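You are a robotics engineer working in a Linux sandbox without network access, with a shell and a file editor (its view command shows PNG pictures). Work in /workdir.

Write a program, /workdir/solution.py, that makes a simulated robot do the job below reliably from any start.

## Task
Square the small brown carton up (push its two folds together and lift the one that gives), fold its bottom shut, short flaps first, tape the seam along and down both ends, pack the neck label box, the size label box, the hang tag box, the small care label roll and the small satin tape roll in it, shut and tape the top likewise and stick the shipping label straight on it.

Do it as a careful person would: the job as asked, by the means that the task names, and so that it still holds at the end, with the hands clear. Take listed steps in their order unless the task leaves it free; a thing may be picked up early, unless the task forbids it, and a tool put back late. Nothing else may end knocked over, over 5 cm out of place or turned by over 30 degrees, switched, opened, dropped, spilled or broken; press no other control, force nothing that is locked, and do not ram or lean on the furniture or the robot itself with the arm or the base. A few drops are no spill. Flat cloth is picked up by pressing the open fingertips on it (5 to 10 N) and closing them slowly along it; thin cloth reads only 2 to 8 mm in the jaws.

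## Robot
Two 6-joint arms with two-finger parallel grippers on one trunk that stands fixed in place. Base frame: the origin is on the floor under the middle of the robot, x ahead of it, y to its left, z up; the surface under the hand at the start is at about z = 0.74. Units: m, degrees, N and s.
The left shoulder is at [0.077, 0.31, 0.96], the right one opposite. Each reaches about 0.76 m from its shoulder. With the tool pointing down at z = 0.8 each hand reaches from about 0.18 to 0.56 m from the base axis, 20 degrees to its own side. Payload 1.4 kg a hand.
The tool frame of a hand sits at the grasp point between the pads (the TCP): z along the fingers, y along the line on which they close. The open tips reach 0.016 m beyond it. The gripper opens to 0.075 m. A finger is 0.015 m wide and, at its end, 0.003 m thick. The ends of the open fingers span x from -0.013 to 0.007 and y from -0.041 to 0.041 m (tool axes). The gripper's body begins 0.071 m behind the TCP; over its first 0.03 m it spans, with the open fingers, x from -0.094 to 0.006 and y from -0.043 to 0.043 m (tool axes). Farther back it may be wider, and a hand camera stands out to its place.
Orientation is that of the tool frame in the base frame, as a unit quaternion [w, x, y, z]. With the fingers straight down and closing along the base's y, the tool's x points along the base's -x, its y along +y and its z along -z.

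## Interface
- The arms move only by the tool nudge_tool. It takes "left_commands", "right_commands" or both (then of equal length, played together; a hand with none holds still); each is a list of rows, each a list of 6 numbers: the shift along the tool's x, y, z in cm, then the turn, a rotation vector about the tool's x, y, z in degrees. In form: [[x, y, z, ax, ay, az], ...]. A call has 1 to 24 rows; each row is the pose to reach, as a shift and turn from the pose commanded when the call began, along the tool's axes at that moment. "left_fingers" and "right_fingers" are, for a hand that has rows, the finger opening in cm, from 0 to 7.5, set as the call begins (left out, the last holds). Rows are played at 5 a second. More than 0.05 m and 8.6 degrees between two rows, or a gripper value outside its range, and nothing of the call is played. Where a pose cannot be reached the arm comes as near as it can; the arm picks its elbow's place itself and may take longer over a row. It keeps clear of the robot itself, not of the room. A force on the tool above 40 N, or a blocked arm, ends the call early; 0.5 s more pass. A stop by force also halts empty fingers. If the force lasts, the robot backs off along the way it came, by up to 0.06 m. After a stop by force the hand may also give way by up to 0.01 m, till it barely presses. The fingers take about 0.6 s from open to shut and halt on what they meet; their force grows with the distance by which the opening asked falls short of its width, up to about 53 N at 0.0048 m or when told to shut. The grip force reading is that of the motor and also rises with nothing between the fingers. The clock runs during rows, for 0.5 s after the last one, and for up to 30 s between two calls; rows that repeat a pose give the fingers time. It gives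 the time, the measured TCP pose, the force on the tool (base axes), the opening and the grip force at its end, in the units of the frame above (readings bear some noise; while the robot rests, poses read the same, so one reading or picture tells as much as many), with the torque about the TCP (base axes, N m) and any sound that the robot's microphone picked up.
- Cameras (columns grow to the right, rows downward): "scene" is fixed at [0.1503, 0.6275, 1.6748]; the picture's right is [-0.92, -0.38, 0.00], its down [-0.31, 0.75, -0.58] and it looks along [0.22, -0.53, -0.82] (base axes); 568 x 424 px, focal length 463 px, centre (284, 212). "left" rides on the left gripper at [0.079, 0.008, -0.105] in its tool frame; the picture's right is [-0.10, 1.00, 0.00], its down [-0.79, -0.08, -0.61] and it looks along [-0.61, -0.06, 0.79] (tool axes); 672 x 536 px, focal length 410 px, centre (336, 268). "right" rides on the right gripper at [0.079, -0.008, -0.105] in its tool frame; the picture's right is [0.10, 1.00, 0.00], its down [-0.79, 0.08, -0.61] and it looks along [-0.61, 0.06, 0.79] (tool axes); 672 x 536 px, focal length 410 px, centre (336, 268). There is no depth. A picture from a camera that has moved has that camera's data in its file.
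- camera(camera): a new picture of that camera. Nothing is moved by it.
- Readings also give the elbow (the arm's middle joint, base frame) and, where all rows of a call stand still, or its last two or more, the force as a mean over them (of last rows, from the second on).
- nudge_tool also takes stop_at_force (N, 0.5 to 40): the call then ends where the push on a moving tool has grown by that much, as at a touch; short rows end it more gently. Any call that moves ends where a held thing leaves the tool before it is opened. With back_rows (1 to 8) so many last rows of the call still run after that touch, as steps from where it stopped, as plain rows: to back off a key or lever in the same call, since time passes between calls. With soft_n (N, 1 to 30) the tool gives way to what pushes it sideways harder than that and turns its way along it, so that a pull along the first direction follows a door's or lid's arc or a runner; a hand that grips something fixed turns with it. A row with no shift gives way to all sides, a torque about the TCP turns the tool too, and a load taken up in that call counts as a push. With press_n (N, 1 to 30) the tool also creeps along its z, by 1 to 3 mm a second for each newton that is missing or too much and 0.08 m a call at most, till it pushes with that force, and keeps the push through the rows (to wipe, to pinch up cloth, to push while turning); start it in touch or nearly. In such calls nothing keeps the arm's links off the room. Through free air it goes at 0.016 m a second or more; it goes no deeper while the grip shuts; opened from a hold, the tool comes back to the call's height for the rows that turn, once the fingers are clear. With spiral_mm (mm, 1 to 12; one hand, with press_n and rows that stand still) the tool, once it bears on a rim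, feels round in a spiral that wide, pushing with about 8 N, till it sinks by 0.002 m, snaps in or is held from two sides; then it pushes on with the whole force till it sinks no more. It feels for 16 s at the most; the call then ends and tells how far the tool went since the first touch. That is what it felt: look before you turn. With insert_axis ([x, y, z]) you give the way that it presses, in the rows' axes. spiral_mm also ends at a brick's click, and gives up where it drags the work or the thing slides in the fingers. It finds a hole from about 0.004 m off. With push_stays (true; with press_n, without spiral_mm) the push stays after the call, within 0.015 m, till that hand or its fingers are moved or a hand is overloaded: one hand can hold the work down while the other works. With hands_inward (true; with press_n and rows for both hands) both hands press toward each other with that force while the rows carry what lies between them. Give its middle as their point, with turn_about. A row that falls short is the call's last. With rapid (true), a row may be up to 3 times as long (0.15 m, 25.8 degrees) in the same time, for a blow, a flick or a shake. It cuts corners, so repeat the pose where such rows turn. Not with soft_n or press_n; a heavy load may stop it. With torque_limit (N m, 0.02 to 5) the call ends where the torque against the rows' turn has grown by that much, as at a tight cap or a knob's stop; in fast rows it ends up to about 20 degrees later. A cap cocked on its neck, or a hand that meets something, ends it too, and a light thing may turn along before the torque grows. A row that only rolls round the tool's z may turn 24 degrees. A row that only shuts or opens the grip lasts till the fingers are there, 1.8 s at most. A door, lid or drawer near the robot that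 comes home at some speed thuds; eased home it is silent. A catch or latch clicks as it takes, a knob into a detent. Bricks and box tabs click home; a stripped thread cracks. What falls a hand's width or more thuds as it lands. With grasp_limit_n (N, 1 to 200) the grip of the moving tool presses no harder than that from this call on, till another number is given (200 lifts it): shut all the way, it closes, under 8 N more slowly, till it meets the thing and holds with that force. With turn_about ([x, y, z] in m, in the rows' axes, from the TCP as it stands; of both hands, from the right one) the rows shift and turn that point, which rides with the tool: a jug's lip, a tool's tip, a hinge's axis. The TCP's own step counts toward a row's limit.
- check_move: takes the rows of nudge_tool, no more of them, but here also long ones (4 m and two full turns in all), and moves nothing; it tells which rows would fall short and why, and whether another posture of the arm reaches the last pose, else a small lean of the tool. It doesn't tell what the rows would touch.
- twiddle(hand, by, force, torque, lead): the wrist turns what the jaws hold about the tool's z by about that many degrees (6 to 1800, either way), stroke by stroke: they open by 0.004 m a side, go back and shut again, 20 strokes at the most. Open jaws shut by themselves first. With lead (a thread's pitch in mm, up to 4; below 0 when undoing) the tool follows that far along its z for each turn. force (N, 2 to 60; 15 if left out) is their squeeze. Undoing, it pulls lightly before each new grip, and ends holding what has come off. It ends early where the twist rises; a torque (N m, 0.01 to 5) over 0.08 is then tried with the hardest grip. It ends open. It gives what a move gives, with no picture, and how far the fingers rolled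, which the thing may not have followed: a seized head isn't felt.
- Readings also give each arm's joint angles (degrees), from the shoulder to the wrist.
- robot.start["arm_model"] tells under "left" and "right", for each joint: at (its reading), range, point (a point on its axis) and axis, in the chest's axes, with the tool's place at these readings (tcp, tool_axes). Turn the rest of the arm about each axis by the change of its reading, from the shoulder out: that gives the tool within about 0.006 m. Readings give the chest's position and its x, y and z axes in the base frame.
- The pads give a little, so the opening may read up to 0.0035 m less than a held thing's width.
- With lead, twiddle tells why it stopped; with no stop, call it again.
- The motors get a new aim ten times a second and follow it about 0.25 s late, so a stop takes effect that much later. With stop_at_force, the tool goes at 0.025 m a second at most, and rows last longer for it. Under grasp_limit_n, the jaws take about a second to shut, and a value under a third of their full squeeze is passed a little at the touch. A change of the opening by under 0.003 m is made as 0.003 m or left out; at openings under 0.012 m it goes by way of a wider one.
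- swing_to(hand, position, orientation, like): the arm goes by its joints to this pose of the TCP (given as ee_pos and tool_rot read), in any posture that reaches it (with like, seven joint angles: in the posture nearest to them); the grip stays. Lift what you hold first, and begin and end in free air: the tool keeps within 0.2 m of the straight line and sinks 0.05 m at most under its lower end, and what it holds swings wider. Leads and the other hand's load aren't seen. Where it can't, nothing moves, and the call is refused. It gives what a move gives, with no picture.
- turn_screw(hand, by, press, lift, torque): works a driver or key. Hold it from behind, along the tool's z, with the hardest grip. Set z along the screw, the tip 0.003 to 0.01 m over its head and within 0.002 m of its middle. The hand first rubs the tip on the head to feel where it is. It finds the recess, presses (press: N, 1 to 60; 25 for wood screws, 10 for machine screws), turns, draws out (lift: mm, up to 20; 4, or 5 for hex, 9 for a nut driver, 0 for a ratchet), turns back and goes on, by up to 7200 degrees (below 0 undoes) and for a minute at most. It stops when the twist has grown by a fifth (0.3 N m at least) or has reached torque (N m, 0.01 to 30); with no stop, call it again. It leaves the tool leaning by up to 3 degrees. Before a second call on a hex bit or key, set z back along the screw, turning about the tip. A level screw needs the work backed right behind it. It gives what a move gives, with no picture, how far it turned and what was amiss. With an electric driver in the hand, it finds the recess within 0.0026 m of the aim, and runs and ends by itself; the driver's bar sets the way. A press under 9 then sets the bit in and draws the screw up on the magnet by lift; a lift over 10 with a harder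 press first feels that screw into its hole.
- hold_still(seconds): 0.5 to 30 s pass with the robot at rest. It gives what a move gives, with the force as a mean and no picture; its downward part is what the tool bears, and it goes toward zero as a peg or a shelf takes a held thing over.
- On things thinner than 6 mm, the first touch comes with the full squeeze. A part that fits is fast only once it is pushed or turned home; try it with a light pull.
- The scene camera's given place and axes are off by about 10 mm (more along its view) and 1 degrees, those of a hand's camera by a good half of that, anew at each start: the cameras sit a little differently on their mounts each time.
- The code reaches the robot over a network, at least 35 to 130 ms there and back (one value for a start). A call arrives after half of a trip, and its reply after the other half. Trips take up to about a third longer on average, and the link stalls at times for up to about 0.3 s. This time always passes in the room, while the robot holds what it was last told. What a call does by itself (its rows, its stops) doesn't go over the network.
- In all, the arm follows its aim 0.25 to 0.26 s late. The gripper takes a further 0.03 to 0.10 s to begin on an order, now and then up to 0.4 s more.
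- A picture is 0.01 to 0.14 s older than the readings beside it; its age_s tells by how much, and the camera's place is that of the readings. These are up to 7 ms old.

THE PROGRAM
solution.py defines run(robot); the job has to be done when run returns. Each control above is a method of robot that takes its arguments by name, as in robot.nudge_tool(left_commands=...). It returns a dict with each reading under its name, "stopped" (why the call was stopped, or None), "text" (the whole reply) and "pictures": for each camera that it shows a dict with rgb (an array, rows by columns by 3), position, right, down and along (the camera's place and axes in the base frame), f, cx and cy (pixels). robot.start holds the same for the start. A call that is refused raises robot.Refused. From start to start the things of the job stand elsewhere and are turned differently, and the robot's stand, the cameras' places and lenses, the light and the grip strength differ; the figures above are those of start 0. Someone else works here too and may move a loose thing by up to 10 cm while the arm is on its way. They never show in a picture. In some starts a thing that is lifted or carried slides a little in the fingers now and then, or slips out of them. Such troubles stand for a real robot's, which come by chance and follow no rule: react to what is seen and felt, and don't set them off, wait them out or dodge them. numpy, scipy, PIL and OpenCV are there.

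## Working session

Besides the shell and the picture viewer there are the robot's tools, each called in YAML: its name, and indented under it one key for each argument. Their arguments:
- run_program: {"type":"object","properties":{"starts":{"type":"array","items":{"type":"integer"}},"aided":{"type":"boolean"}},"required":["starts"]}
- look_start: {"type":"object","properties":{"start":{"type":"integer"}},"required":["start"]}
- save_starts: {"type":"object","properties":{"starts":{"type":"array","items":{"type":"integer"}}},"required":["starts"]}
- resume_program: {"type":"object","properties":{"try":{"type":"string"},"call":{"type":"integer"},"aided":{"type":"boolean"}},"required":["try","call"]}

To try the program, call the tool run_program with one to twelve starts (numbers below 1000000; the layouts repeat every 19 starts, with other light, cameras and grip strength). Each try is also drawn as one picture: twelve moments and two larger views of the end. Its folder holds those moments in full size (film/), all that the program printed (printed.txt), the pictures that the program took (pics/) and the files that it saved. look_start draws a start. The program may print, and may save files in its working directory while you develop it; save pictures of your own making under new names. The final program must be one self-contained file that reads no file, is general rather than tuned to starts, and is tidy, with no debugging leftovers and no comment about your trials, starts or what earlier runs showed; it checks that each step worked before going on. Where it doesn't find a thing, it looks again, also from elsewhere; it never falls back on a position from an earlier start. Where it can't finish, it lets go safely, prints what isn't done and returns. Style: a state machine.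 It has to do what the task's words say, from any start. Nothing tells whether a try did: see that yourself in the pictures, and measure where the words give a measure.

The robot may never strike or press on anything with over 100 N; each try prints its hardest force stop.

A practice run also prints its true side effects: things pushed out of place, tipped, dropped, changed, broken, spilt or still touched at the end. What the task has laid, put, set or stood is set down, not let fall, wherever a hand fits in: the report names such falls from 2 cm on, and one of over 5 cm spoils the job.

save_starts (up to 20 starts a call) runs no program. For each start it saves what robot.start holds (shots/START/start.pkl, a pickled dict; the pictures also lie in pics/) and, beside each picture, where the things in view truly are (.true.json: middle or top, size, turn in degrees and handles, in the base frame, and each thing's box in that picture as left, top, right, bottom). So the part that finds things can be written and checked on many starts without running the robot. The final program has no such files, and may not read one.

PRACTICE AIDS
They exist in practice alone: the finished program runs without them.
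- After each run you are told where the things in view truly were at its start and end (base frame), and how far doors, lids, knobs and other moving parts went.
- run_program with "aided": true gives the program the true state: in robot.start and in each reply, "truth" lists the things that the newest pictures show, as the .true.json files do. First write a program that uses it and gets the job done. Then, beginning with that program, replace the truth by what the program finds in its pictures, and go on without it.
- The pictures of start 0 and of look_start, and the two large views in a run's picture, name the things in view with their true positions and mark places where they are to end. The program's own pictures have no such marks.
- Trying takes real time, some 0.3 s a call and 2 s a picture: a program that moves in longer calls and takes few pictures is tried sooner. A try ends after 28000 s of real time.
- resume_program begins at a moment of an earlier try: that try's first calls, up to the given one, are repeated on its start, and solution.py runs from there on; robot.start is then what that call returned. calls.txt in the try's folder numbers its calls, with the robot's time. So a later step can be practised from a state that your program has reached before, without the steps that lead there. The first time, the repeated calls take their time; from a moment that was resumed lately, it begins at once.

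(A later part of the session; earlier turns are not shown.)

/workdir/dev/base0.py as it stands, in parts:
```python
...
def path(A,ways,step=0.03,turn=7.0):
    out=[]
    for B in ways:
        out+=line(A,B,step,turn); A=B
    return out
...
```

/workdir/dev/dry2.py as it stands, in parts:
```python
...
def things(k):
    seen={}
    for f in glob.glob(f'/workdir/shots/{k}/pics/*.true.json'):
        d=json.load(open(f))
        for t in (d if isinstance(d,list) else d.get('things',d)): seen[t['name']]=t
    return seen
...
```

```bash
cd /workdir; cat dev/top.py dev/gun.py dev/pack.py dev/label.py; for r in 014 021 051 052 058; do echo "#### $r"; cat runs/${r}_start7/solution.py; done; echo "### exp055"; cat tmp/exp055.py
```

```text
from pack import *
import steps
Z0=TZ+.054
def upright(b):
    c=b.truth['c']; psi=c['yaw']+90; p=V(*c['centre'])-rot(EZ,psi)@V(.07675,.0026,0); return V(p[0],p[1],psi,90)
steps.standing=upright
def pinch_top(h,s,up=0.):
    sg=1 if h=='left' else -1; return tip(down(s[2],35),local(s,0,sg*.11175,.0465+.0765-.028+up,Z0))
def carry(b,s,s1,B):
    P=lambda q,up=0:{h:pinch_top(h,q,up) for h in SIDES}
    travel(b,{**B,**open_boxes(s)},**P(s,.05),lf=.04,rf=.04); b.go(**P(s),step=.015); b.play(**{h:[P(s)[h]]*4 for h in SIDES},lf=0,rf=0); flaps(b,'pinched')
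    W=[(s,.006),(s,.012)]+[(s+(s1-s)*t,.012) for t in np.linspace(0,1,11)[1:]]
    b.play(**{h:[P(*w)[h] for w in W] for h in SIDES},lp=[EZ*2],rp=[EZ*2]); flaps(b,'moved'); lag(b)
    b.go(**P(s1),step=.006,lp=EZ*0,rp=EZ*0); loose(b); b.go(**P(s1,.05)); flaps(b,'free')
def tops(b,n): return b.truth[f"c {dict(b='front',f='back',l='left',r='right')[n]} top flap"]['now']
def close(b,s,B,z0=Z0):
    K=upK(*s[:3]); K[2,3]=z0; bx=lambda sf,bk,fr:carton_boxes(K,90,{'lb':sf,'rb':sf,'bb':bk,'fb':fr,**{k+'t':90 for k in 'lrfb'}}); arm=b.arm['left']; ra=b.arm['right']
    H=ramp(s,'l',100,31,6,-.017,z0=z0); H1=shift(ramp(s,'l',103,31,20,-.04,z0=z0),EZ*.09+rot(EZ,s[2])@V(0,-.03,0)); b.go(right=H,step=.01,rp=-EZ*3.5); flaps(b,'bridge')
    def press(n,AL,spans,Bx,extra=1):
        P=lambda a:ramp2(s,n,a,17,40,AL,z0=z0); print([round(arm.margin(P(a))) for a in (0,45,93)])
        travel(b,{**B,**Bx},left=shift(P(0),EZ*.018),lf=0); b.go(left=P(0),step=.009,lp=-EZ*3)
        for a0,a1 in spans:
            W=np.linspace(a0,a1,2+int((a1-a0)/7))[1:]; e=dict(right=line(H,H1,n=3),rp=[EZ*0]) if (n,a0)==('b',46) else {}
            b.play(left=[P(a) for a in W],lp=[long_force(s,n,a)*extra for a in W],**e); flaps(b,f'{n}{a1}'); lag(b)
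        return P
    press('b',-.085,((0,30),(30,46),(46,62),(62,93)),bx(95,0,0))
    H=tip(rot(EZ,s[2])@rot(EY,-38)@rot(EX,30)@down(),local(s,.035,-.09,.0535,z0))
    travel(b,{**B,**bx(90,88,0)},right=shift(H,EZ*.025)); b.go(right=H,step=.008); b.play(right=[H]*2,rp=-EZ*8); flaps(b,'anchor')
    b.go(left=shift(b.goal('left'),EZ*.04),lp=[EZ*0]); s=upright(b); K=upK(*s[:3]); K[2,3]=z0
    P=press('f',-.07,((0,46),(46,93)),bx(90,90,0),1.25)
    b.wait(4); b.play(left=[P(a) for a in (82,70,58,46,36)],lp=[EZ*0]); flaps(b,'free'); s=upright(b); K=upK(*s[:3]); K[2,3]=z0
    d=.0378; S=lambda a:straddle2(s,-.07675+d*math.sin(rad(a))-.003*math.cos(rad(a)),.03,d*math.cos(rad(a))+.003*math.sin(rad(a)),z0=z0)
    travel(b,{**B,**bx(90,90,48)},left=shift(S(45),EZ*.02),lf=.075); W=np.linspace(45,90,7)
    b.play(left=[S(a) for a in W],lp=[flap_tip(s,'f',a)[1]*np.interp(a,[45,90],[1,9]) for a in W]); flaps(b,'straddle')
    b.play(left=[S(90)]*3,lp=-EZ*14,right=line(H,shift(H,EZ*.04),n=3),rp=[EZ*0]); flaps(b,'alone'); lag(b)
def close2(b,s,B,z0=Z0,where=upright):
    def bx(sf,bk,fr):
        K=upK(*s[:3]); K[2,3]=z0; return carton_boxes(K,90,{'lb':sf,'rb':sf,'bb':bk,'fb':fr,**{k+'t':90*(z0<.8) for k in 'lrfb'}})
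    H=ramp(s,'l',100,31,6,-.017,z0=z0); b.go(right=H,step=.01,rp=-EZ*3.5); flaps(b,'bridge')
    def sweep(P,n,a0,a1,k=1):
        W=np.linspace(a0,a1,2+int((a1-a0)/7))[1:]; b.play(left=[P(a) for a in W],lp=[long_force(s,n,a)*k for a in W]); flaps(b,f'{n}{a1}'); lag(b)
    P=lambda a:ramp2(s,'b',a,np.interp(a,[46,85],[3,-8]),np.interp(a,[46,85],[57,47]),-.08,z0=z0)
    travel(b,{**B,**bx(95,0,0)},left=shift(P(0),EZ*.018),lf=0); b.go(left=P(0),step=.009,lp=-EZ*3); b.pic('scene')
    sweep(P,'b',0,25); sweep(P,'b',25,45); b.pic('scene')
    b.go(right=shift(H,EZ*.06),step=.02,rp=[EZ*0]); b.go(right=shift(H,EZ*.11+rot(EZ,s[2])@V(-.02,-.04,0))); flaps(b,'up'); sweep(P,'b',45,93)
    H=tip(rot(EZ,s[2])@rot(EY,-38)@rot(EX,30)@down(),local(s,.035,-.085,.0535,z0))
    travel(b,{**B,**bx(90,88,0)},right=shift(H,EZ*.025)); b.go(right=H,step=.008); b.play(right=[H]*2,rp=-EZ*8); flaps(b,'anchor')
    b.go(left=shift(b.goal('left'),EZ*.04),lp=[EZ*0]); b.pic('scene'); s=where(b)
    P=lambda a:ramp2(s,'f',a,np.interp(a,[55,90],[21,35]),np.interp(a,[30,80],[25,12]),-.055,e=.022,z0=z0)
    travel(b,{**B,**bx(90,90,0)},left=shift(P(0),EZ*.018),lf=0); b.go(left=P(0),step=.009,lp=-EZ*3)
    sweep(P,'f',0,46,1.2); sweep(P,'f',46,90,1.2)
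    b.play(left=[P(90)]*3,lp=-EZ*13,right=line(H,shift(H,EZ*.04),n=3),rp=[EZ*0]); b.pic('scene'); flaps(b,'alone'); lag(b); b.pic('right'); flaps(b,'alone'); return where(b)
from steps import *
ROLLER=V(.1415,-.0505,0)
GRIP=pose(np.diag([1.,-1,-1]),V(-.037,-.019,-.005))
def gun_balls(G=GRIP):
    B=[(.038+.03*math.cos(a),.008+.03*math.sin(a),0,.03) for a in np.arange(0,6.28,1.05)]+[(.1415,-.0505,z,.014) for z in (-.015,.015)]+[(.12,-.03,0,.028)]+[(x,-.019,0,.02) for x in (-.14,-.11,-.08,-.05)]
    B=np.array(B); I=inv(G); B[:,:3]=B[:,:3]@I[:3,:3].T+I[:3,3]; return B
def gun_of(b): t=b.truth['red tape gun']; return pose(rot(EZ,t['yaw']),t['centre'])
def take_gun(b,G,boxes,turn=55):
    arm=b.arm['right']; F=G@pose(rot(EY,-12)@np.diag([-1.,1,-1]),V(-.085,-.019,-.003))
    travel(b,boxes,right=shift(F,EZ*.06),rf=.05); b.go(right=F,step=.015); b.play(right=[F]*4,rf=0); b.show('forward',['right'])
    D=pose(rot(EZ,turn),F[:3,3])@pose(np.eye(3),-F[:3,3]); F2=D@F
    b.go(right=[shift(F,EZ*.02),shift(F2,EZ*.02)],step=.01); b.wait(.5); b.show('turned',['right']); lag(b,['right'])
    b.go(right=F2,step=.01); b.play(right=[F2]*3,rf=.05); b.go(right=shift(F2,EZ*.06)); G2=D@G; T=G2@GRIP
    print('margin',arm.margin(T),arm.ik(T))
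    travel(b,{**boxes,'gun':(G2,V(.155,.063,.03))},right=shift(T,EZ*.07)); b.pic('right'); print(b.truth.get('red tape gun'),G2[:3,3],deg(math.atan2(G2[1,0],G2[0,0])))
    b.go(right=T,step=.015); b.play(right=[T]*4,rf=0); b.show('flipped',['right']); arm.held=gun_balls()
    b.go(right=shift(T,EZ*.07),step=.015); b.wait(.5); b.show('lifted',['right']); lag(b,['right']); b.pic('right'); print(b.truth.get('red tape gun'),(b.T['right']@inv(GRIP))[:3,3])
def gun_at(s,Y,Z,th,X=0.,z0=TZ+.127+.054):
    c,n=math.cos(rad(th)),math.sin(rad(th)); R=rot(EZ,s[2])@np.column_stack([V(0,-n,-c),V(0,-c,n),-EX])
    return pose(R,local(s,X,Y,Z,z0)-R@ROLLER)@GRIP
def roller(b,s,z0=TZ+.127+.054):
    G=shift(b.T['right'],-b.fix)@inv(GRIP); p=rot(EZ,-s[2])@(G[:3,:3]@ROLLER+G[:3,3]-local(s,0,0,0,z0)); gx=rot(EZ,-s[2])@G[:3,0]
    t=b.truth.get('red tape gun'); e=(V(*t['centre'])-G[:3,3])*1000 if 'red tape gun' in b.seen else V(0)
    print('    roller',(p*1000).round(),'th',round(deg(math.atan2(-gx[1],-gx[2]))),'F',(rot(EZ,-s[2])@force(b,'right')).round(1),'true-model',e.round())
def roll(b,s,ways,step=.012,turn=5,**kw):
    """ways: (Y,Z,theta,FY,FZ)"""
    W=[]
    for p,q in zip(ways,ways[1:]):
        p,q=np.array(p,float),np.array(q,float); n=math.ceil(max(np.linalg.norm((q-p)[:2])/step,abs(q-p)[2]/turn,1)); W+=[p+(q-p)*(i+1)/n for i in range(n)]
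    Ts=[shift(gun_at(s,*w[:3]),b.fix) for w in W]; F=[rot(EZ,s[2])@V(0,w[3],w[4]) for w in W]; r=(inv(GRIP)@np.r_[ROLLER,1])[:3]
    return b.play(right=Ts,rp=[np.r_[f,np.cross(T[:3,:3]@r,f)] for T,f in zip(Ts,F)],**kw)
def anchor(b,s,W,z0=TZ+.181):
    la,ra=b.arm['left'],b.arm['right']; Y,ry=balls(ra,np.array([ra.ik(gun_at(s,*w[:3],z0=z0)) for w in W]),.022,ra.held); Rs=leans(-EZ,66,11,20); best=(-9,)
    for Ya in (-.03,.03,.08):
        p=local(s,.056,Ya,0,z0); R,q,m,g=rate(la,Rs,[p],[lump(s,z0-TZ)],least=10)
        if not len(q): continue
        X,r=balls(la,q[:,0],0); G=np.min([ball_gap(X,r,y,ry) for y in Y],0); sc=np.minimum(G,.03)/.01+np.minimum(g,.006)/.003+np.minimum(m,25)/25-R[:,2,2]; i=np.argmax(sc)
        if sc[i]>best[0]: best=(sc[i],tip(R[i],p),Ya,G[i],g[i],m[i],rot(EZ,-s[2])@R[i])
    print('anchor',best[2:]); return best[1]
def spit(h,s,z,roll,tau=15,beta=55,out=0.):
    sg=1 if h=='left' else -1; Rz=rot(EZ,s[2]); inward=-sg*EY
    R=Rz@frame(inward*math.cos(rad(tau))+(-EZ*math.cos(rad(beta))+EX*math.sin(rad(beta)))*math.sin(rad(tau)),rot(EY,roll-60)@-EZ)
    return tip(R,local(s,0,sg*(.1135+out),0,z))
def cage(h,s,out=0.,up=0.,w=.05,d=.02,top=.921):
    sg=1 if h=='left' else -1; inward=sg*unit(V(1,-1,0))
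    p=local(s,*(V(-.0785*sg,.1135*sg,0)+inward*(w/2-.004-(.4 if sg>0 else .5)*d-out)+EZ*(up-d)),top)
    az=deg(math.atan2(p[1]-.3*sg,p[0]-.06)); return tip(rot(rot(EZ,az)@-EY,22 if sg>0 else 31)@down(s[2]-45),p)
from gun import *
from plan import hand_balls
FLOOR=.7475
def open_boxes(s,fl={}):
    K=upK(*s[:3]); K[2,3]=TZ+.054-.0; B=carton_boxes(K,90,{**{k+'t':90 for k in 'lrfb'},**fl}); return {k:v for k,v in B.items() if k[1]!='t'}
def thread(arm,T,w,boxes,top,held=None,step=.018):
    """poses from T up to a height, keeping clear of the boxes and within reach"""
    out=[T]; bx=list(boxes.values()); rep=[]
    D=np.array([(x,y,a,c) for x in (-.01,-.005,0,.005,.01) for y in (-.004,0,.004) for a in (-5,-2.5,0,2.5,5) for c in (-2,0,2)])
    while out[-1][2,3]<top:
        R0,p0=out[-1][:3,:3],out[-1][:3,3]; ex=unit(R0[:,0]*V(1,1,0)); ey=np.cross(EZ,ex)
        R=Rot.from_rotvec(rad(np.outer(D[:,2],ey)+np.outer(D[:,3],ex))).as_matrix()@R0; p=p0+EZ*step+np.outer(D[:,0],ex)+np.outer(D[:,1],ey)
        q,m=solve(arm,R,p); m2=solve(arm,R,p+EZ*.04)[1]; X,r=balls(arm,q,w,held); g=box_gaps(X,r,bx).min(1)
        i=np.argmax(np.minimum(g,.016)/.003+np.minimum(m,12)/2+np.minimum(m2,12)/8-((D/V(.01,.004,5,2))**2).sum(1)*.1); out.append(pose(R[i],p[i])); rep.append((round(g[i]*1000),round(m[i])))
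    print('thread',rep); return out
def good_balls(size,off):
    return np.array([(x,0,0,0.) for x in (0,)])
def pack_one(b,s,name,th,stcp,off,base,B):
    """off: how far the grasp lies beyond the middle, toward the far end"""
    arm=b.arm['left']; t=b.truth[name]; L,Wd,H=t['size']; c=V(*t['centre']); az=deg(math.atan2(c[1]-.3,c[0]-.06))
    yaw=az if 'roll' in name else az+(t['yaw']-az+90)%180-90; hz=H-.016; w=min(.075,Wd+.022)
    G=tip(down(yaw,th),V(c[0],c[1],TZ+hz)+rot(EZ,yaw)@EX*(off+.007*math.tan(rad(th)))); print(name,'pick margin',round(arm.margin(G)),round(arm.margin(shift(G,EZ*.05))))
    others={k:v for k,v in B.items() if k!=name}; ob=open_boxes(s)
    travel(b,{**B,**ob},left=shift(G,EZ*.045),lf=w); b.go(left=G,step=.015); b.play(left=[G]*5,lf=0,grasp_limit_n=15); b.go(left=shift(G,EZ*.05)); b.show('lifted',['left'])
    O=inv(G)@pose(rot(EZ,yaw),c); pts=np.array([(x*(L/2-.012),y*(Wd/2-.012),z*(H/2-.012)) for x in (-1,0,1) for y in (-1,1) for z in (-1,1)])
    arm.held=np.c_[pts@O[:3,:3].T+O[:3,3],np.full(len(pts),.014)]
    P=lambda u,up=.003:tip(down(s[2]-90,th),local(s,0,-u-.007*math.tan(rad(th)),base+hz+up,FLOOR)); w2=Wd+.012
    print('place margin',round(arm.margin(P(stcp))),clear(arm,arm.ik(P(stcp)),w2,ob,.015))
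    way=thread(arm,P(stcp-.006,.006),w2,ob,.975,arm.held)
    travel(b,{**others,**ob},left=way[-1]); b.play(left=way[::-1]+[P(stcp),P(stcp,0)]); lag(b,['left'])
    b.play(left=[P(stcp,0)]*2,lf=w2,grasp_limit_n=200); arm.held=None; b.play(left=way); b.pic('left'); B.pop(name)
    t=b.truth[name]; print('  ->',name,(rot(EZ,-s[2])@(V(*t['centre'])-local(s,0,0,0,FLOOR))*1000).round(),t['yaw'],t['tilt'],'carton',b.truth['c']['centre'],b.truth['c']['yaw'])
from top import *
ZT=.8445
def in_label(phi,sp):
    """tool axes in the label's frame (x along the label toward its free end, z up)"""
    return rot(EZ,phi)@frame(EX,EY*sp)
def pinch_label(c,az,phi,sp,slope=18,deep=.018):
    L=rot(EZ,az); R=L@in_label(phi,sp); R=rot(np.cross(EZ,R[:,2]),slope)@R
    return tip(R,c+L@V(-.05+deep,0,0))
def lay_label(s,X,phi,sp,slope,up=0.,deep=.018,Y=0.):
    L=rot(EZ,s[2]+90); R=L@rot(EY,slope)@in_label(phi,sp); n=.1-deep
    return tip(R,local(s,X,Y+.05-n*math.cos(rad(slope)),n*math.sin(rad(slope))+up,ZT))
if __name__=='__main__':
    b=Arm('right',CAL7['right']); s=(.41,-.02,42,90)
    for sp in (1,-1):
      for phi in (0,-15,-30):
        T=pinch_label(V(.667,-.318,.815),2,phi,sp); o=[round(b.margin(T))]
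        for sl in (20,30):
            T=lay_label(s,.038,phi,sp,sl,-.01); o+=[round(b.margin(T)),b.margin(T)>0 and (b.ik(T).round(),clear(b,b.ik(T),.02,lump(s,.1045),.02))]
        print(sp,phi,o)
#### 014
import sys; sys.path.insert(0,'/workdir/dev')
from steps import *
def run(robot):
    b=resume(robot,'013_start7',44)
    C=flat(b); P=at(C); yaw=b.truth['c']['yaw']+90; A=C[:3,0]
    def arc(t):
        lean=np.interp(t,[7,30,70,130],[-8,0,12,30]); low=np.interp(t,[2,7,30,70],[.008,.006,.010,.016])
        return tip(down(yaw,0,lean),P(.11+.15*math.cos(rad(t))+np.interp(t,[7,30,70,130],[.006,.005,.004,.012]),0,.0035+.15*math.sin(rad(t))-low))
    b.play(right=[arc(t) for t in np.arange(100,113,3.)],left=[b.goal('left')],rp=-A*2,lp=A*2); b.show(); b.carton(cams=())
    b.play(right=[arc(t) for t in np.arange(112,40,-4.)],rp=A*0); b.carton(cams=())
    b.go(left=shift(b.goal('left'),V(0,.1,.06)),right=shift(b.goal('right'),V(0,-.05,.05)),lp=A*0); b.carton(cams=())
    b.jgo(left=pose(down(0,15),V(.36,.33,.95)))
    for top in (125,135,145):
        th=b.truth['c left wall']['now']; C=flat(b); P=at(C); yaw=b.truth['c']['yaw']+90; A=C[:3,0]
        def on(t,z=0): return tip(down(yaw,20,15),P(.07+.15*math.cos(rad(t)),0,.007+.15*math.sin(rad(t))+z))
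        b.go(right=[shift(b.goal('right'),V(0,0,max(0,.93-b.goal('right')[2,3]))),on(th,.03),on(th)])
        ts=np.arange(top,th,-4.)[::-1]
        b.play(right=[on(th)]*2,rp=V(0,0,-2)-A*2)
        b.play(right=[on(t) for t in ts],rp=V(0,0,-4)-A*1); b.show(f'top{top}',['right']); b.carton(cams=())
        b.play(right=[on(t) for t in np.arange(top,top-45,-4.)],rp=V(0,0,0)); b.carton(cams=())
        b.go(right=on(top-48,.04)); b.carton(cams=()); b.wait(3); b.carton(cams=())
    b.wait(20); b.carton()
#### 021
import sys; sys.path.insert(0,'/workdir/dev')
from steps import *
def run(robot):
    b=resume(robot,'019_start7',58)
    s=standing(b); P=pinches(s); print(s)
    travel(b,{**things(b),**lump(s)},**{h:shift(P[h],V(0,0,.045)) for h in SIDES},lf=.04,rf=.04); b.carton('above',())
    grab(b,s); b.show('grab'); b.carton('grab',('scene',))
    for top,psi,back in ((135,-30,65),(155,-50,80),(168,-62,90)):
        shear(b,[s,(.40,.02,0,90),(.40,.02,psi,top)]); b.show(top); b.carton(top,())
        shear(b,[(.40,.02,psi,top),(.40,.02,0,back)]); b.carton('back',())
        loose(b); b.carton('loose',()); b.wait(3); b.carton('later',())
        s=standing(b)
        if top<168: grab(b,s)
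    b.go(**{h:shift(b.goal(h),V(0,0,.04)) for h in SIDES}); b.carton('end',('scene','left','right'))
#### 051
import sys; sys.path.insert(0,'/workdir/dev')
from gun import *
def run(robot):
    b=resume(robot,'046_start7',161); arm=b.arm['right']; arm.held=gun_balls(); arm.load=(.45,V(.062,-.01,0)); b.fix=V(.002,.002,.007)
    s=V(.407,-.017,46,90); B={**things(b),**lump(s,.181)}; B.pop('red tape gun')
    G2=pose(rot(EZ,55),V(.43,-.48,.769)); T=G2@GRIP; print(arm.margin(T))
    travel(b,B,right=shift(T,EZ*.06)); b.go(right=shift(T,EZ*.003),step=.01); arm.load=None; b.play(right=[T]*2); b.play(right=[T]*3,rf=.05); b.go(right=shift(T,EZ*.07)); arm.held=None
    B['gun']=(G2,V(.155,.063,.03)); s1=V(.39,.01,0,90); P=lambda q,**k:{h:cage(h,q,**k) for h in SIDES}; n=lambda q:rot(EZ,q[2])@unit(V(1,-1,0))
    print([[round(b.arm[h].margin(P(q,**k)[h])) for h in SIDES] for q in (s,s1) for k in ({},dict(out=.015,up=.04))])
    travel(b,B,**P(s,out=.015,up=.04),lf=.05,rf=.05); b.go(**{h:[P(s,out=.015)[h],P(s)[h]] for h in SIDES},step=.012)
    b.play(**{h:[P(s)[h]]*2 for h in SIDES},lp=n(s)*2.5,rp=-n(s)*2.5); flaps(b,'caged'); lag(b)
    W=[s+(s1-s)*t for t in np.linspace(0,1,11)[1:]]
    b.play(**{h:[P(q)[h] for q in W] for h in SIDES},lp=[n(q)*2.5 for q in W],rp=[-n(q)*2.5 for q in W]); flaps(b,'turned'); lag(b)
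    b.go(**{h:[P(s1,out=.015)[h],P(s1,out=.015,up=.04)[h]] for h in SIDES},lp=[EZ*0],rp=[EZ*0],step=.015); b.pic('scene'); flaps(b,'free')
    s=standing(b) if not os.environ.get('DRY') else s1; print(s); B.update(lump(s,.181)); z0=.846; z1=.814; n=rot(EZ,s[2])@EY
    Q=lambda z,r,out=0:{h:spit(h,s,z,r,out=out) for h in SIDES}
    print([[round(b.arm[h].margin(Q(z,r)[h])) for h in SIDES] for z,r in ((z0,0),(.89,0),(.89,90),(.89,175),(z1,160))])
    travel(b,B,**Q(z0,0,.02),lf=0,rf=0); b.go(**Q(z0,0),step=.007)
    b.play(**{h:[Q(z0,0)[h]]*3 for h in SIDES},lp=-n*13,rp=n*13); flaps(b,'squeezed')
    def through(W): b.play(**{h:[Q(*w)[h] for w in W] for h in SIDES}); flaps(b,str(W[-1])); lag(b)
    through([(z,0) for z in np.linspace(z0,.89,5)[1:]])
    for r0 in (0,55,110): through([(.89,r) for r in np.linspace(r0,r0+55,9)[1:]])
    through([(z,165) for z in np.linspace(.89,z1,9)[1:]])
    b.go(**Q(z1+.005,160,.025),lp=[EZ*0],rp=[EZ*0],step=.01); b.pic('scene'); flaps(b,'free')
#### 052
import sys; sys.path.insert(0,'/workdir/dev')
from pack import *
def run(robot):
    b=resume(robot,'051_start7',183); s=V(.395,.0095,-5,90); B=things(b); B['red tape gun']=(pose(rot(EZ,55),V(.43,-.48,.769)),V(.155,.063,.03))
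    travel(b,{**B,**open_boxes(s)},right=pose(down(0,20),V(.36,-.36,.98)),left=pose(down(0,20),V(.36,.3,.95)))
    pack_one(b,s,'hang tag box',46,.076,.018,0,B)
    pack_one(b,s,'neck label box',-3,-.013,.029,0,B)
    pack_one(b,s,'small satin tape roll',46,.076,0,.036,B)
    pack_one(b,s,'small care label roll',6,.014,0,.036,B)
    pack_one(b,s,'size label box',-6,-.062,0,.034,B); b.pic('scene')
#### 058
import sys; sys.path.insert(0,'/workdir/dev')
from label import *
def run(robot):
    b=resume(robot,'057_start7',307); s=(.41,-.02,42,90); arm=b.arm['right']
    B={k:v for k,v in things(b).items() if 'box' not in k and 'roll' not in k and 'label' not in k}; B['feeder']=things(b)['feeder']; B.update(lump(s,.105))
    lab=lambda tag:print('#',b.calls,tag,b.truth['shipping label'],'shipping label' in b.seen,b.w)
    travel(b,B,left=view(b,'left',V(.6,-.3,.82),V(.6,-.62,-.35),.42)); 
    travel(b,B,right=view(b,'right',local(s,0,-.11,-.01,ZT),rot(EZ,42)@V(.25,.7,-.65),.24)); b.pic('right')
    c=V(.667,-.318,.815); G=pinch_label(c,2,-30,1); back=-rot(EZ,2)@EX
    travel(b,B,right=shift(G,back*.045),rf=.03); b.pic('right'); b.go(right=G,step=.01); b.pic('right'); lab('in'); lag(b,['right'])
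    b.play(right=[G]*4,rf=0); b.pic('right'); lab('pinched')
    b.go(right=shift(G,back*.04+EZ*.02),step=.01); b.pic('right'); b.pic('left'); lab('pulled')
    b.go(right=shift(G,back*.09+EZ*.06),step=.01); b.pic('right'); b.pic('left'); lab('off')
    P=lambda up:lay_label(s,.038,-30,1,28,up)
    H=lambda Y,up=0:tip(down(s[2]-90,40),local(s,.038,Y,up,ZT))
    travel(b,B,right=P(.04),left=H(.06,.06),lf=0); b.pic('right'); b.pic('left'); lab('above')
    b.go(right=P(-.008),step=.01); b.pic('left'); lab('down')
    b.go(left=[H(.035,.02),H(.035)],step=.01); b.play(left=[H(.035)]*2,lp=-EZ*5); b.go(left=H(.01),step=.008); b.pic('right'); lab('pressed')
    b.play(right=[P(-.008)]*3,rf=.015); b.go(right=shift(P(0),rot(EZ,42)@V(-.012,-.035,0)),step=.008); b.pic('right'); lab('left')
    b.go(right=shift(P(.04),rot(EZ,42)@V(-.06,-.07,0))); b.go(left=H(-.045),step=.01); b.go(left=H(-.045,.04),lp=[EZ*0]); b.pic('left'); b.pic('scene'); lab('wiped')
### exp055
import sys; sys.path.insert(0,'/workdir/dev')
from top import *
import gun
ZT=.8445
gun.gun_at.__defaults__=(0.,ZT); gun.roller.__defaults__=(ZT,)
def run(robot):
    b=resume(robot,'054_start7',276); s=(.419,-.042,43,90); arm=b.arm['right']
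    for k in list(b.truth):
        if 'box' in k or 'roll' in k: b.truth.pop(k)
    B={k:v for k,v in things(b).items() if 'box' not in k and 'roll' not in k and 'gun' not in k}; B.update(lump(s,.105))
    G=pose(rot(EZ,57),V(.439,-.479,.769)); T=G@GRIP
    travel(b,{**B,'gun':(G,V(.155,.063,.03))},right=shift(T,EZ*.07),rf=.05); b.go(right=T,step=.015); b.play(right=[T]*4,rf=0); b.show('grip',['right'])
    arm.held=gun_balls(); arm.load=(.45,V(.062,-.01,0)); b.fix=V(.002,.002,.007); b.go(right=shift(T,EZ*.07),step=.015)
    W=[(-.16,0,-10,0,0),(-.14,-.05,-10,0,0),(-.1255,-.05,-10,1,0),(-.1255,-.05,-10,4,0),(-.1255,-.004,-8,3,0),(-.1255,.016,-5,0,0),(-.105,.02,0,1,0),(-.1,.012,0,1,-5),(-.03,.012,5,1,-5)]
    travel(b,B,right=shift(gun_at(s,*W[0][:3]),b.fix))
    for i,j in ((0,3),(3,5),(5,8)):
        roll(b,s,W[i:j+1]); flaps(b,str(W[j])); roller(b,s)
    b.go(left=shift(b.goal('left'),EZ*.02),lp=[EZ*0]); flaps(b,'let go')
    W=[(-.03,.012,5,1,-5),(.03,.012,20,0,-5),(.07,.012,54,0,-5),(.10,.012,54,0,-5),(.112,.012,54,0,-3),(.130,.004,54,0,0),(.130,-.010,54,0,0),(.1255,-.010,54,-4.5,-1),(.1255,-.058,54,-4.5,0),(.1255,-.058,54,0,0),(.15,-.058,54,0,0),(.17,.05,20,0,0)]
    H=anchor(b,s,W[:-1],z0=ZT)
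    travel(b,B,left=shift(H,EZ*.02),lf=0); b.go(left=H,step=.008); b.play(left=[H]*2,lp=-EZ*13); flaps(b,'anchor'); lag(b,['left'])
    for i,j in ((0,3),(3,7),(7,8),(8,11)):
        roll(b,s,W[i:j+1],step=.007); flaps(b,str(W[j])); roller(b,s)
    b.go(left=shift(H,EZ*.02),lp=[EZ*0])
    travel(b,B,left=view(b,'left',local(s,0,.11,0,ZT),rot(EZ,43)@V(0,-.7,-.7),.28),right=gun_at(s,-.2,.08,0),lf=.075); b.pic('left')
    T=pose(rot(EZ,55),V(.43,-.48,.769))@GRIP
    travel(b,B,right=shift(T,EZ*.06)); b.go(right=shift(T,EZ*.003),step=.01); arm.load=None; b.play(right=[T]*2); b.play(right=[T]*3,rf=.05); b.go(right=shift(T,EZ*.07)); arm.held=None
    B['gun']=(T@inv(GRIP),V(.155,.063,.03))
    travel(b,B,right=view(b,'right',V(.67,-.318,.815),V(.6,0,-.8),.25),rf=.075); b.pic('right'); print(b.truth['shipping label'])
```

```bash
cd /workdir; cat > tmp/tab.py <<'E'
import sys; sys.path.insert(0,'/workdir/dev')
from dry2 import *
for k in range(19):
    t=things(k); 
    f=lambda n:('%.2f,%.2f,%4.0f'%(*t[n]['centre'][:2],t[n]['yaw'])) if n in t and 'centre' in t[n] else '      -       '
    print(k,' | '.join(f(n) for n in ('small brown carton','red tape gun','shipping label','neck label box','size label box','hang tag box','small care label roll','small satin tape roll')))
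print(json.dumps(list(things(7).values()))[:2500])
E
python tmp/tab.py; ls tmp | head -80; cat tmp/lay.py | head -40; cat tmp/t4.py
```

```text
0 0.39,-0.10, -87 |       -        | 0.74,-0.40, -77 | 0.60,-0.10,  15 | 0.47,0.23,  -1 | 0.55,0.07,  -7 | 0.40,0.11,  32 | 0.62,0.15, -75
1 0.26,-0.20,-116 |       -        | 0.19,-0.53,-156 | 0.32,0.02,  42 | 0.42,0.10,   9 | 0.43,-0.31,-178 | 0.56,-0.11, -15 | 0.51,-0.24, -67
2 0.46,0.01,-100 |       -        | 0.70,-0.26, -77 | 0.52,0.24,  44 | 0.35,0.35,-109 | 0.47,0.44, 141 | 0.39,0.23,-144 | 0.63,0.28, -70
3 0.42,-0.01, -90 |       -        | 0.58,-0.34, -90 | 0.30,0.38,-133 | 0.32,0.21,  57 | 0.49,0.14,  -1 | 0.59,0.23, 124 | 0.61,-0.02, -65
4 0.30,0.10, -68 |       -        | 0.55,-0.24,-111 |       -        | 0.30,0.37,-107 | 0.46,0.34,-160 | 0.42,0.50,  71 | 0.55,0.18,   5
5 0.44,-0.13, -74 |       -        | 0.63,-0.40,-117 | 0.51,0.10,  74 | 0.60,0.04, -98 | 0.53,0.25,   2 | 0.40,0.09, -67 | 0.36,0.18,-109
6 0.34,0.01,-123 |       -        | 0.50,-0.22, -92 | 0.41,0.20, -78 | 0.21,0.43, -60 | 0.43,0.45, -14 | 0.39,0.33, -14 | 0.25,0.28, 135
7 0.34,-0.00, -87 |       -        | 0.67,-0.32, -88 | 0.32,0.18, -19 | 0.36,0.43,-167 | 0.58,0.00, -90 | 0.42,0.27, -94 | 0.65,0.30, -13
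8 0.47,-0.07, -94 |       -        | 0.79,-0.37, -92 | 0.45,0.21, -88 | 0.70,0.23, 112 | 0.73,-0.07,  53 | 0.53,0.10, 179 | 0.64,0.06,  59
9 0.35,0.05, -92 |       -        | 0.65,-0.27, -98 | 0.33,0.41,-146 | 0.58,0.44,-122 | 0.46,0.24, 116 | 0.35,0.28, -72 | 0.45,0.37,-168
10 0.37,-0.03, -82 |       -        | 0.60,-0.30, -93 | 0.34,0.21,  81 | 0.22,0.18, -72 | 0.52,0.12,-171 |       -        | 0.49,0.37,  29
11 0.42,-0.08, -86 | 0.38,-0.49, -11 | 0.60,-0.41,-103 | 0.56,0.24,  61 | 0.27,0.25,-112 | 0.35,0.12,  98 | 0.39,0.28, 178 | 0.52,0.11,  46
12 0.32,0.01, -71 |       -        | 0.51,-0.29, -72 | 0.35,0.20, 178 | 0.28,0.33,   1 | 0.27,0.42, 157 | 0.53,0.15,  29 | 0.44,0.35,-160
13       -        |       -        | 0.70,-0.25,-104 | 0.48,0.26, 143 | 0.51,0.42, 114 | 0.63,0.24, 171 | 0.67,0.10,-109 | 0.37,0.34,  92
14 0.40,0.01, -87 |       -        | 0.67,-0.23,-107 | 0.38,0.35, 173 | 0.62,0.16,-144 | 0.66,0.04,  31 | 0.62,0.35, -60 | 0.44,0.22,-117
15 0.46,0.05,-103 |       -        | 0.67,-0.21,-105 | 0.45,0.32, -94 | 0.48,0.48,  13 | 0.33,0.33,  -5 | 0.56,0.23, -81 | 0.57,0.35, -72
16 0.47,-0.03, -83 |       -        | 0.65,-0.32, -63 | 0.50,0.18,-170 | 0.69,0.25, 117 | 0.34,0.27,  54 | 0.39,0.15, -14 | 0.66,0.11,   9
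17 0.39,0.01, -64 |       -        | 0.52,-0.36,-112 | 0.36,0.34,-123 | 0.22,0.21,-110 | 0.33,0.20, -53 | 0.57,0.10,-126 | 0.44,0.22, -14
18 0.33,0.00, -96 |       -        | 0.51,-0.27, -68 | 0.39,0.38, 164 | 0.41,0.23, 143 | 0.24,0.20, -70 | 0.56,0.42,-103 | 0.53,0.32, 172
[{"name": "small brown carton", "centre": [0.335, -0.004, 0.742], "size": [0.22, 0.101, 0.004], "yaw": -87.0, "tilt": 0, "foot_top_z": [0.74, 0.743], "box": [150, 47, 214, 185]}, {"name": "neck label box", "centre": [0.322, 0.181, 0.757], "size": [0.09, 0.05, 0.034], "yaw": -19.0, "tilt": 0, "foot_top_z": [0.74, 0.774], "box": [238, 18, 323, 170]}, {"name": "small brown carton inside", "top": [0.29, -0.006, 0.818], "size": [0.208, 0.138], "yaw": -87.0}, {"name": "size label box", "centre": [0.365, 0.431, 0.755], "size": [0.075, 0.045, 0.03], "yaw": -167.0, "tilt": 0, "foot_top_z": [0.74, 0.77], "box": [576, 25, 668, 155]}, {"name": "hang tag box", "centre": [0.584, 0.002, 0.758], "size": [0.095, 0.052, 0.036], "yaw": -90.0, "tilt": 0, "foot_top_z": [0.74, 0.776]}, {"name": "small care label roll", "centre": [0.416, 0.265, 0.756], "size": [0.055, 0.056, 0.032], "yaw": -94.0, "tilt": 0, "foot_top_z": [0.74, 0.772], "box": [371, 156, 444, 232]}, {"name": "small satin tape roll", "centre": [0.654, 0.303, 0.756], "size": [0.055, 0.056, 0.032], "yaw": -13.0, "tilt": 0, "foot_top_z": [0.74, 0.772], "box": [427, 351, 450, 401]}, {"name": "shipping label", "centre": [0.667, -0.318, 0.815], "size": [0.064, 0.1, 0.0], "yaw": -88.0, "tilt": 0, "foot_top_z": [0.814, 0.816]}, {"name": "small brown carton front bottom flap", "centre": [0.246, -0.008, 0.742], "handles": [[0.214, 0.026, 0.742]], "moves": "turns", "axis": [-0.05, 1.0, 0.0], "pivot": [0.284, -0.006, 0.742], "now": 0.0, "shut_open": [90.0, 0.0], "box":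 [128, 0, 151, 49]}, {"name": "small brown carton left bottom flap", "centre": [0.248, 0.027, 0.748], "handles": [[0.22, 0.001, 0.749]], "moves": "turns", "axis": [0.05, -1.0, 0.03], "pivot": [0.286, 0.029, 0.748], "now": 0.0, "shut_open": [90.0, 0.0], "box": [0, 0, 152, 100]}, {"name": "small brown carton left wall", "centre": [0.333, 0.032, 0.748], "moves": "turns", "axis": [-1.0, -0.05, 0.0], "pivot": [0.337, -0.043, 0.749], "now": 2.0, "shut_open": [90.0, 0.0], "box": [0, 55, 212, 226]}, {"name": "small brown carton back bottom flap", "centre": [0.254, -0.158, 0.751], "handles": [[0.226, -0.195, 0.751]], "moves": "turns", "axis": [0.05, -1.0, 0.0], "pivot": [0.292, -0.156, 0.751], "now": 0.0, "shut_open": [90.0, 0.0]}, {"name": "small brown carton back wall", "centre": [0.343, -0.153, 0.751], "moves": "turns", "axis": [-1.0, -0.05, 0.0], "pivot": [0.349, -0.263, 0.749], "now": 178.0, "shut_open": [90.0, 0.0], "box": [0, 174, 44, 240]}, {"name": "small brown 
a.png
c1.py
c2.py
c3.py
cal1.pkl
cal11.pkl
cal5.pkl
cal6.pkl
cal8.pkl
calfit.pkl
calfit2.pkl
col.py
collect.py
dry
exp055.py
hand.py
lay.py
m.png
m0.png
m1.png
pin.py
reach.py
reach2.py
s0.png
s1.py
s2.py
s3.py
s4.py
sight.pkl
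sq.py
st.py
t1.py
t2.py
t3.py
t4.py
tab.py
tr.py
tri.py
tri2.py
import sys; sys.path.insert(0,'/workdir/dev')
from ctl import *
import json,glob,cv2
def things(k):
    seen={}
    for f in glob.glob(f'/workdir/shots/{k}/pics/*.true.json'):
        d=json.load(open(f))
        for t in (d if isinstance(d,list) else d.get('things',d)): seen[t['name']]=t
    return seen
if __name__=='__main__':
  tiles=[]
  S=330
  for k in range(19):
    st=pickle.load(open(f'shots/{k}/start.pkl','rb')); p=st['pictures']['scene']
    X,Y=np.meshgrid(np.arange(.95,-.05,-1/S),np.arange(.62,-.75,-1/S),indexing='ij')
    P=np.stack([X,Y,X*0+.745],-1)-np.array(p['position']); z=P@np.array(p['along'])
    im=cv2.remap(np.ascontiguousarray(p['rgb'][...,::-1]),(p['cx']+p['f']*(P@np.array(p['right']))/z).astype('f4'),(p['cy']+p['f']*(P@np.array(p['down']))/z).astype('f4'),cv2.INTER_LINEAR)
    px=lambda x,y:(int((.62-y)*S),int((.95-x)*S))
    for n,t in things(k).items():
        if 'size' in t and 'centre' in t:
            sx,sy=t['size'][:2]; a=(-sx/2,sx/2); b=(-sy/2,sy/2)
            if n=='small brown carton': a=(-.11,.26); b=(-.127,.127)
            R=rot(EZ,t['yaw']); pts=[px(*(V(*t['centre'])+R@V(u,v,0))[:2]) for u,v in ((a[0],b[0]),(a[1],b[0]),(a[1],b[1]),(a[0],b[1]))]
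            cv2.polylines(im,[np.array(pts)],True,(0,255,255),1)
    for y in (.3,-.3):
        cv2.circle(im,px(.06,y),4,(0,0,255),-1); cv2.circle(im,px(.06,y),int(.5*S),(0,0,255),1)
    cv2.putText(im,str(k),(5,25),0,.9,(0,255,0),2); tiles.append(im)
  tiles.append(tiles[0]*0)
  cv2.imwrite('tmp/m.png',np.vstack([np.hstack(tiles[i:i+4]) for i in range(0,20,4)]))
import sys; sys.path.insert(0,'/workdir/dev')
from offline import *
ims=[]; maps=[]
for k in map(int,sys.argv[1:]):
    rig,views,truth,c=calibrated(k); t=time.process_time(); known=[c]
    b=find(Board(0,0,0),views,known,range(-60,61,15),.12)
    if b:
        ev=sorted([Evidence(v,b,known) for v in views],key=lambda e:-e.amount(b.at(0,0,.1),.25))[:8]
        print(k,b.place,refine(b,ev,dict(x=.03,y=.03,yaw=5,width=.05,height=.05,lean=8))); known.append(b)
    g=find(Gun(0,0,0),views,known,range(-180,180,20),.014); known+=[g] if g else []
    l=find(Label(0,0,0),views,known,range(-80,100,20),.0064); known+=[l] if l else []
    print('  gun',g and g.place*vec(1000,1000,1),truth.get('red tape gun',{}).get('centre'),'label',l and (l.place-vec(*truth['shipping label']['centre'][:2],truth['shipping label']['yaw']+90))*vec(1000,1000,1))
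    for good in (GOODS[i] for i in (0,1,2,4,3)):
        f=find(good,views,known,[0] if good.round else range(0,180,20),.0012 if isinstance(good,PrintedRoll) else good.size[0]*good.size[1]*1.3)
        T=next(v for n,v in truth.items() if good.name in n); known+=[f] if f else []
        print('   ',good.name[:4],f and ((f.place[:2]-T['centre'][:2])*1000,round(wrap(f.yaw-T['yaw'],180),1)*(not good.round)),end='')
    tb=Table(views); print('\n   time %.1f'%(time.process_time()-t))
    im=np.zeros((420,672,3),'u1'); px=lambda P:np.c_[(.75-P[:,1])*420,(1-P[:,0])*420].astype(np.int32)
    for p in px(tb.outline): cv2.circle(im,tuple(map(int,p)),2,(90,120,170),-1)
    cv2.polylines(im,[cv2.convexHull(px(tb.outline))],True,(255,255,255),1)
    for th in known:
        for s in th.solids(): cv2.polylines(im,[cv2.convexHull(px(s))],True,(255,200,0),1)
    ims+=[im,overlay(views[3],known),overlay(views[5],known)]
sheet(ims,3,.7)
```

View /workdir/start0/pics/000_scene.png

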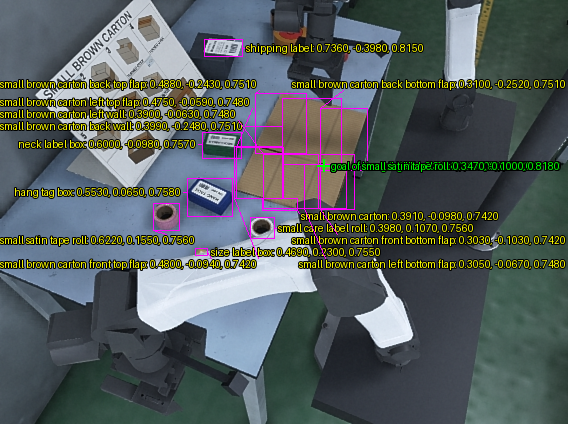

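```bash
cd /workdir; sed -n 1,166p dev/ctl.py | cut -c1-220 | grep -n -A26 "def play" ; grep -n "def down\|def tip\|def frame" -A1 dev/*.py | cut -c1-200; for r in 013 019 057 059; do echo "#### $r"; cat runs/${r}_start7/solution.py | cut -c1-260; done; grep -h "shipping label\|centre" runs/058_start7/printed.txt | tail -3 | cut -c1-300; ls runs/058_start7 runs/060_start1
```

```text
63:    def play(s,left=None,right=None,lf=None,rf=None,**kw):
64-        P={h:list(p) for h,p in (('left',left),('right',right)) if p is not None}
65-        for h,f in (('left',lf),('right',rf)):
66-            if f is not None and h not in P: P[h]=[s.goal(h)]
67-        n=max(len(p) for p in P.values()); Q={}
68-        for h in P:
69-            a=s.arm[h]; P[h]+=[P[h][-1]]*(n-len(P[h])); Q[h]=[a.ik(T) for T in P[h]]
70-            bad=[(i,None if q is None else q.round()) for i,(q,T) in enumerate(zip(Q[h],P[h])) if a.margin(T)<-3]
71-            if bad: raise RuntimeError(f'{h} unreachable {bad[:2]} of {n}')
72-        return s.joints(Q,lf,rf,**kw)
73-    def joints(s,Q,lf=None,rf=None,lp=None,rp=None,**kw):
74-        N=len(next(iter(Q.values()))); PU={}
75-        for h in Q:
76-            p=lp if h=='left' else rp; a=s.arm[h]
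77-            if p is not None and np.ndim(p)==2: PU[h]=[np.r_[v,0,0,0][:6] for v in list(p)+[p[-1]]*(N-len(p))]
78-            else: p=a.push if p is None else np.r_[p,0,0,0][:6]; PU[h]=[a.push+(p-a.push)*(k+1)/N for k in range(N)]
79-            a.push=PU[h][-1]
80-        rows=[]; last={h:(s.arm[h].cmd,s.arm[h].aim,s.arm[h].dir) for h in Q}
81-        for k in range(len(next(iter(Q.values())))):
82-            new={}
83-            for h in Q:
84-                a=s.arm[h]; q=Q[h][k]; d=np.clip(last[h][2]+(q-last[h][1])/0.08,-1,1)
85-                new[h]=(fk(h,np.clip(q+a.band(q)*d+a.trim+a.give(q,PU[h][k]),LO+.2,HI-.2)),q,d)
86-            m=max(math.ceil(max(gap(last[h][0],new[h][0])[0]/.049,gap(last[h][0],new[h][0])[1]/8.5,1e-6)) for h in Q)
87-            for i in range(1,m): rows.append({h:(blend(last[h][0],new[h][0],i/m),last[h][1]+(new[h][1]-last[h][1])*i/m,new[h][2]) for h in Q})
88-            rows.append(new); last=new
89-        for i in range(0,len(rows),24):
dev/base0.py:14:def frame(z, x):
dev/base0.py-15-    z=unit(z); x=unit(np.asarray(x,float)-np.dot(x,z)*z); return np.column_stack([x,np.cross(z,x),z])
--
dev/base0.py:19:def down(yaw=0, pitch=0, roll=0):
dev/base0.py-20-    """tool down; yaw about z; pitch>0 leans the tips away (along yaw direction); roll>0 leans tips to the left"""
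--
dev/ctl.py:152:def tip(R,p): return pose(R,p-R[:,2]*.017-R[:,0]*.001)
dev/ctl.py-153-def resume(robot,run,call,cal=CAL7):
#### 013
import sys; sys.path.insert(0,'/workdir/dev')
from steps import *
def run(robot):
    b=Bot(robot,CAL7)
    for h in SIDES: b.swing(h,shift(b.T[h],V(0,0,.005)))
    move_good(b,'left','neck label box',(.27,.42),-10)
    move_good(b,'left','small care label roll',(.46,.42),0)
    b.truth['hang tag box']
    move_good(b,'left','hang tag box',(.54,.33),-30)
    drag(b,flat(b),pose(rot(EZ,-90),V(.42,0,TZ))); b.carton()
    square(b); b.carton()
#### 019
import sys; sys.path.insert(0,'/workdir/dev')
from steps import *
def run(robot):
    b=resume(robot,'014_start7',47)
    b.jgo(left=view(b,'left',V(.38,-.03,.86),V(.15,-.9,-.45),.45,v=200),right=tip(down(20,30),V(.36,-.25,.96)))
    stand(b)
#### 057
import sys; sys.path.insert(0,'/workdir/dev')
from top import *
import gun
ZT=.8445
gun.gun_at.__defaults__=(0.,ZT); gun.roller.__defaults__=(ZT,)
def run(robot):
    b=resume(robot,'054_start7',255); arm=b.arm['right']
    for k in list(b.truth):
        if 'box' in k or 'roll' in k: b.truth.pop(k)
    B={k:v for k,v in things(b).items() if 'box' not in k and 'roll' not in k and 'gun' not in k}; B['gun']=(pose(rot(EZ,57),V(.439,-.479,.769)),V(.155,.063,.03))
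    if os.environ.get('DRY'): b.take=lambda r,t=b.take:t({k:v for k,v in r.items() if k!='truth'})
    s=close2(b,upright(b),B); print(s); B.update(lump(s,.105)); B.pop('gun')
    G=pose(rot(EZ,57),V(.439,-.479,.769)); T=G@GRIP
    travel(b,{**B,'gun':(G,V(.155,.063,.03))},right=shift(T,EZ*.07),rf=.05); b.go(right=T,step=.015); b.play(right=[T]*4,rf=0); b.show('grip',['right'])
    arm.held=gun_balls(); arm.load=(.45,V(.062,-.01,0)); b.fix=V(.002,.002,.007); b.go(right=shift(T,EZ*.07),step=.015)
    W=[(-.16,0,-10,0,0),(-.14,-.05,-10,0,0),(-.1255,-.05,-10,1,0),(-.1255,-.05,-10,4,0),(-.1255,-.004,-8,3,0),(-.1255,.016,-5,0,0),(-.105,.02,0,1,0),(-.1,.012,0,1,-5),(-.03,.012,5,1,-5)]
    travel(b,B,right=shift(gun_at(s,*W[0][:3]),b.fix))
    for i,j in ((0,3),(3,5),(5,8)):
        roll(b,s,W[i:j+1]); flaps(b,str(W[j])); roller(b,s)
    b.go(left=shift(b.goal('left'),EZ*.02),lp=[EZ*0]); flaps(b,'let go')
    W=[(-.03,.012,5,1,-5),(.03,.012,20,0,-5),(.07,.012,54,0,-5),(.10,.012,54,0,-5),(.112,.012,54,0,-3),(.130,.004,54,0,0),(.130,-.010,54,0,0),(.1255,-.010,54,-4.5,-1),(.1255,-.058,54,-4.5,0),(.1255,-.058,54,0,0),(.15,-.058,54,0,0),(.17,.05,20,0,0)]
    H=anchor(b,s,W[:-1],z0=ZT)
    travel(b,B,left=shift(H,EZ*.02),lf=0); b.go(left=H,step=.008); b.play(left=[H]*2,lp=-EZ*13); flaps(b,'anchor'); lag(b,['left'])
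    for i,j in ((0,3),(3,7),(7,8),(8,11)):
        roll(b,s,W[i:j+1],step=.007); flaps(b,str(W[j])); roller(b,s)
    b.go(left=shift(H,EZ*.02),lp=[EZ*0])
    travel(b,B,left=view(b,'left',local(s,0,.11,0,ZT),rot(EZ,43)@V(0,-.7,-.7),.28),right=gun_at(s,-.2,.08,0),lf=.075); b.pic('left')
    T=pose(rot(EZ,55),V(.43,-.48,.769))@GRIP
    travel(b,B,right=shift(T,EZ*.06)); b.go(right=shift(T,EZ*.003),step=.01); arm.load=None; b.play(right=[T]*2); b.play(right=[T]*3,rf=.05); b.go(right=shift(T,EZ*.07)); arm.held=None
    B['gun']=(T@inv(GRIP),V(.155,.063,.03))
    travel(b,B,right=view(b,'right',V(.67,-.318,.815),V(.6,0,-.8),.25),rf=.075); b.pic('right'); print(b.truth['shipping label'])
#### 059
import sys; sys.path.insert(0,'/workdir/dev')
from top import *
import gun
ZT=.8445
gun.gun_at.__defaults__=(0.,ZT); gun.roller.__defaults__=(ZT,)
def run(robot):
    b=resume(robot,'057_start7',284); s=(.4087,-.0203,42,90); arm=b.arm['right']; arm.held=gun_balls(); b.fix=V(.002,.002,.007)
    W=[(-.16,0,-10,0,0),(-.14,-.04,-10,0,0),(-.1255,-.04,-10,1,0),(-.1255,-.04,-10,4,0),(-.1255,-.028,-10,4,0),(-.1255,-.016,-9,4,0),(-.1255,-.004,-8,3,0),(-.1255,.016,-5,0,0),(-.105,.02,0,1,0),(-.1,.012,0,1,-5),(-.07,.012,5,1,-5)]
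    for i,j in ((0,3),(3,4),(4,5),(5,6),(6,7),(7,8),(8,9),(9,10)):
        roll(b,s,W[i:j+1]); print(b.calls,W[j]); roller(b,s)
    flaps(b)
# 332 pressed {'name': 'shipping label', 'centre': [0.438, 0.015, 0.86], 'size': [0.064, 0.1, 0.0], 'yaw': 40.0, 'tilt': 25, 'foot_top_z': [0.845, 0.875]} True {'left': 0.0, 'right': 0.0003}
# 335 left {'name': 'shipping label', 'centre': [0.44, 0.012, 0.848], 'size': [0.064, 0.1, 0.0], 'yaw': 40.0, 'tilt': 7, 'foot_top_z': [0.845, 0.851]} True {'left': 0.0, 'right': 0.0153}
# 340 wiped {'name': 'shipping label', 'centre': [0.483, -0.033, 0.845], 'size': [0.064, 0.1, 0.0], 'yaw': 37.0, 'tilt': 0, 'foot_top_z': [0.845, 0.846]} True {'left': 0.0, 'right': 0.0153}
runs/058_start7:
calls.txt
film
film.png
pics
printed.txt
solution.py
st

runs/060_start1:
calls.txt
film
film.png
pics
printed.txt
solution.py
views.pkl
```

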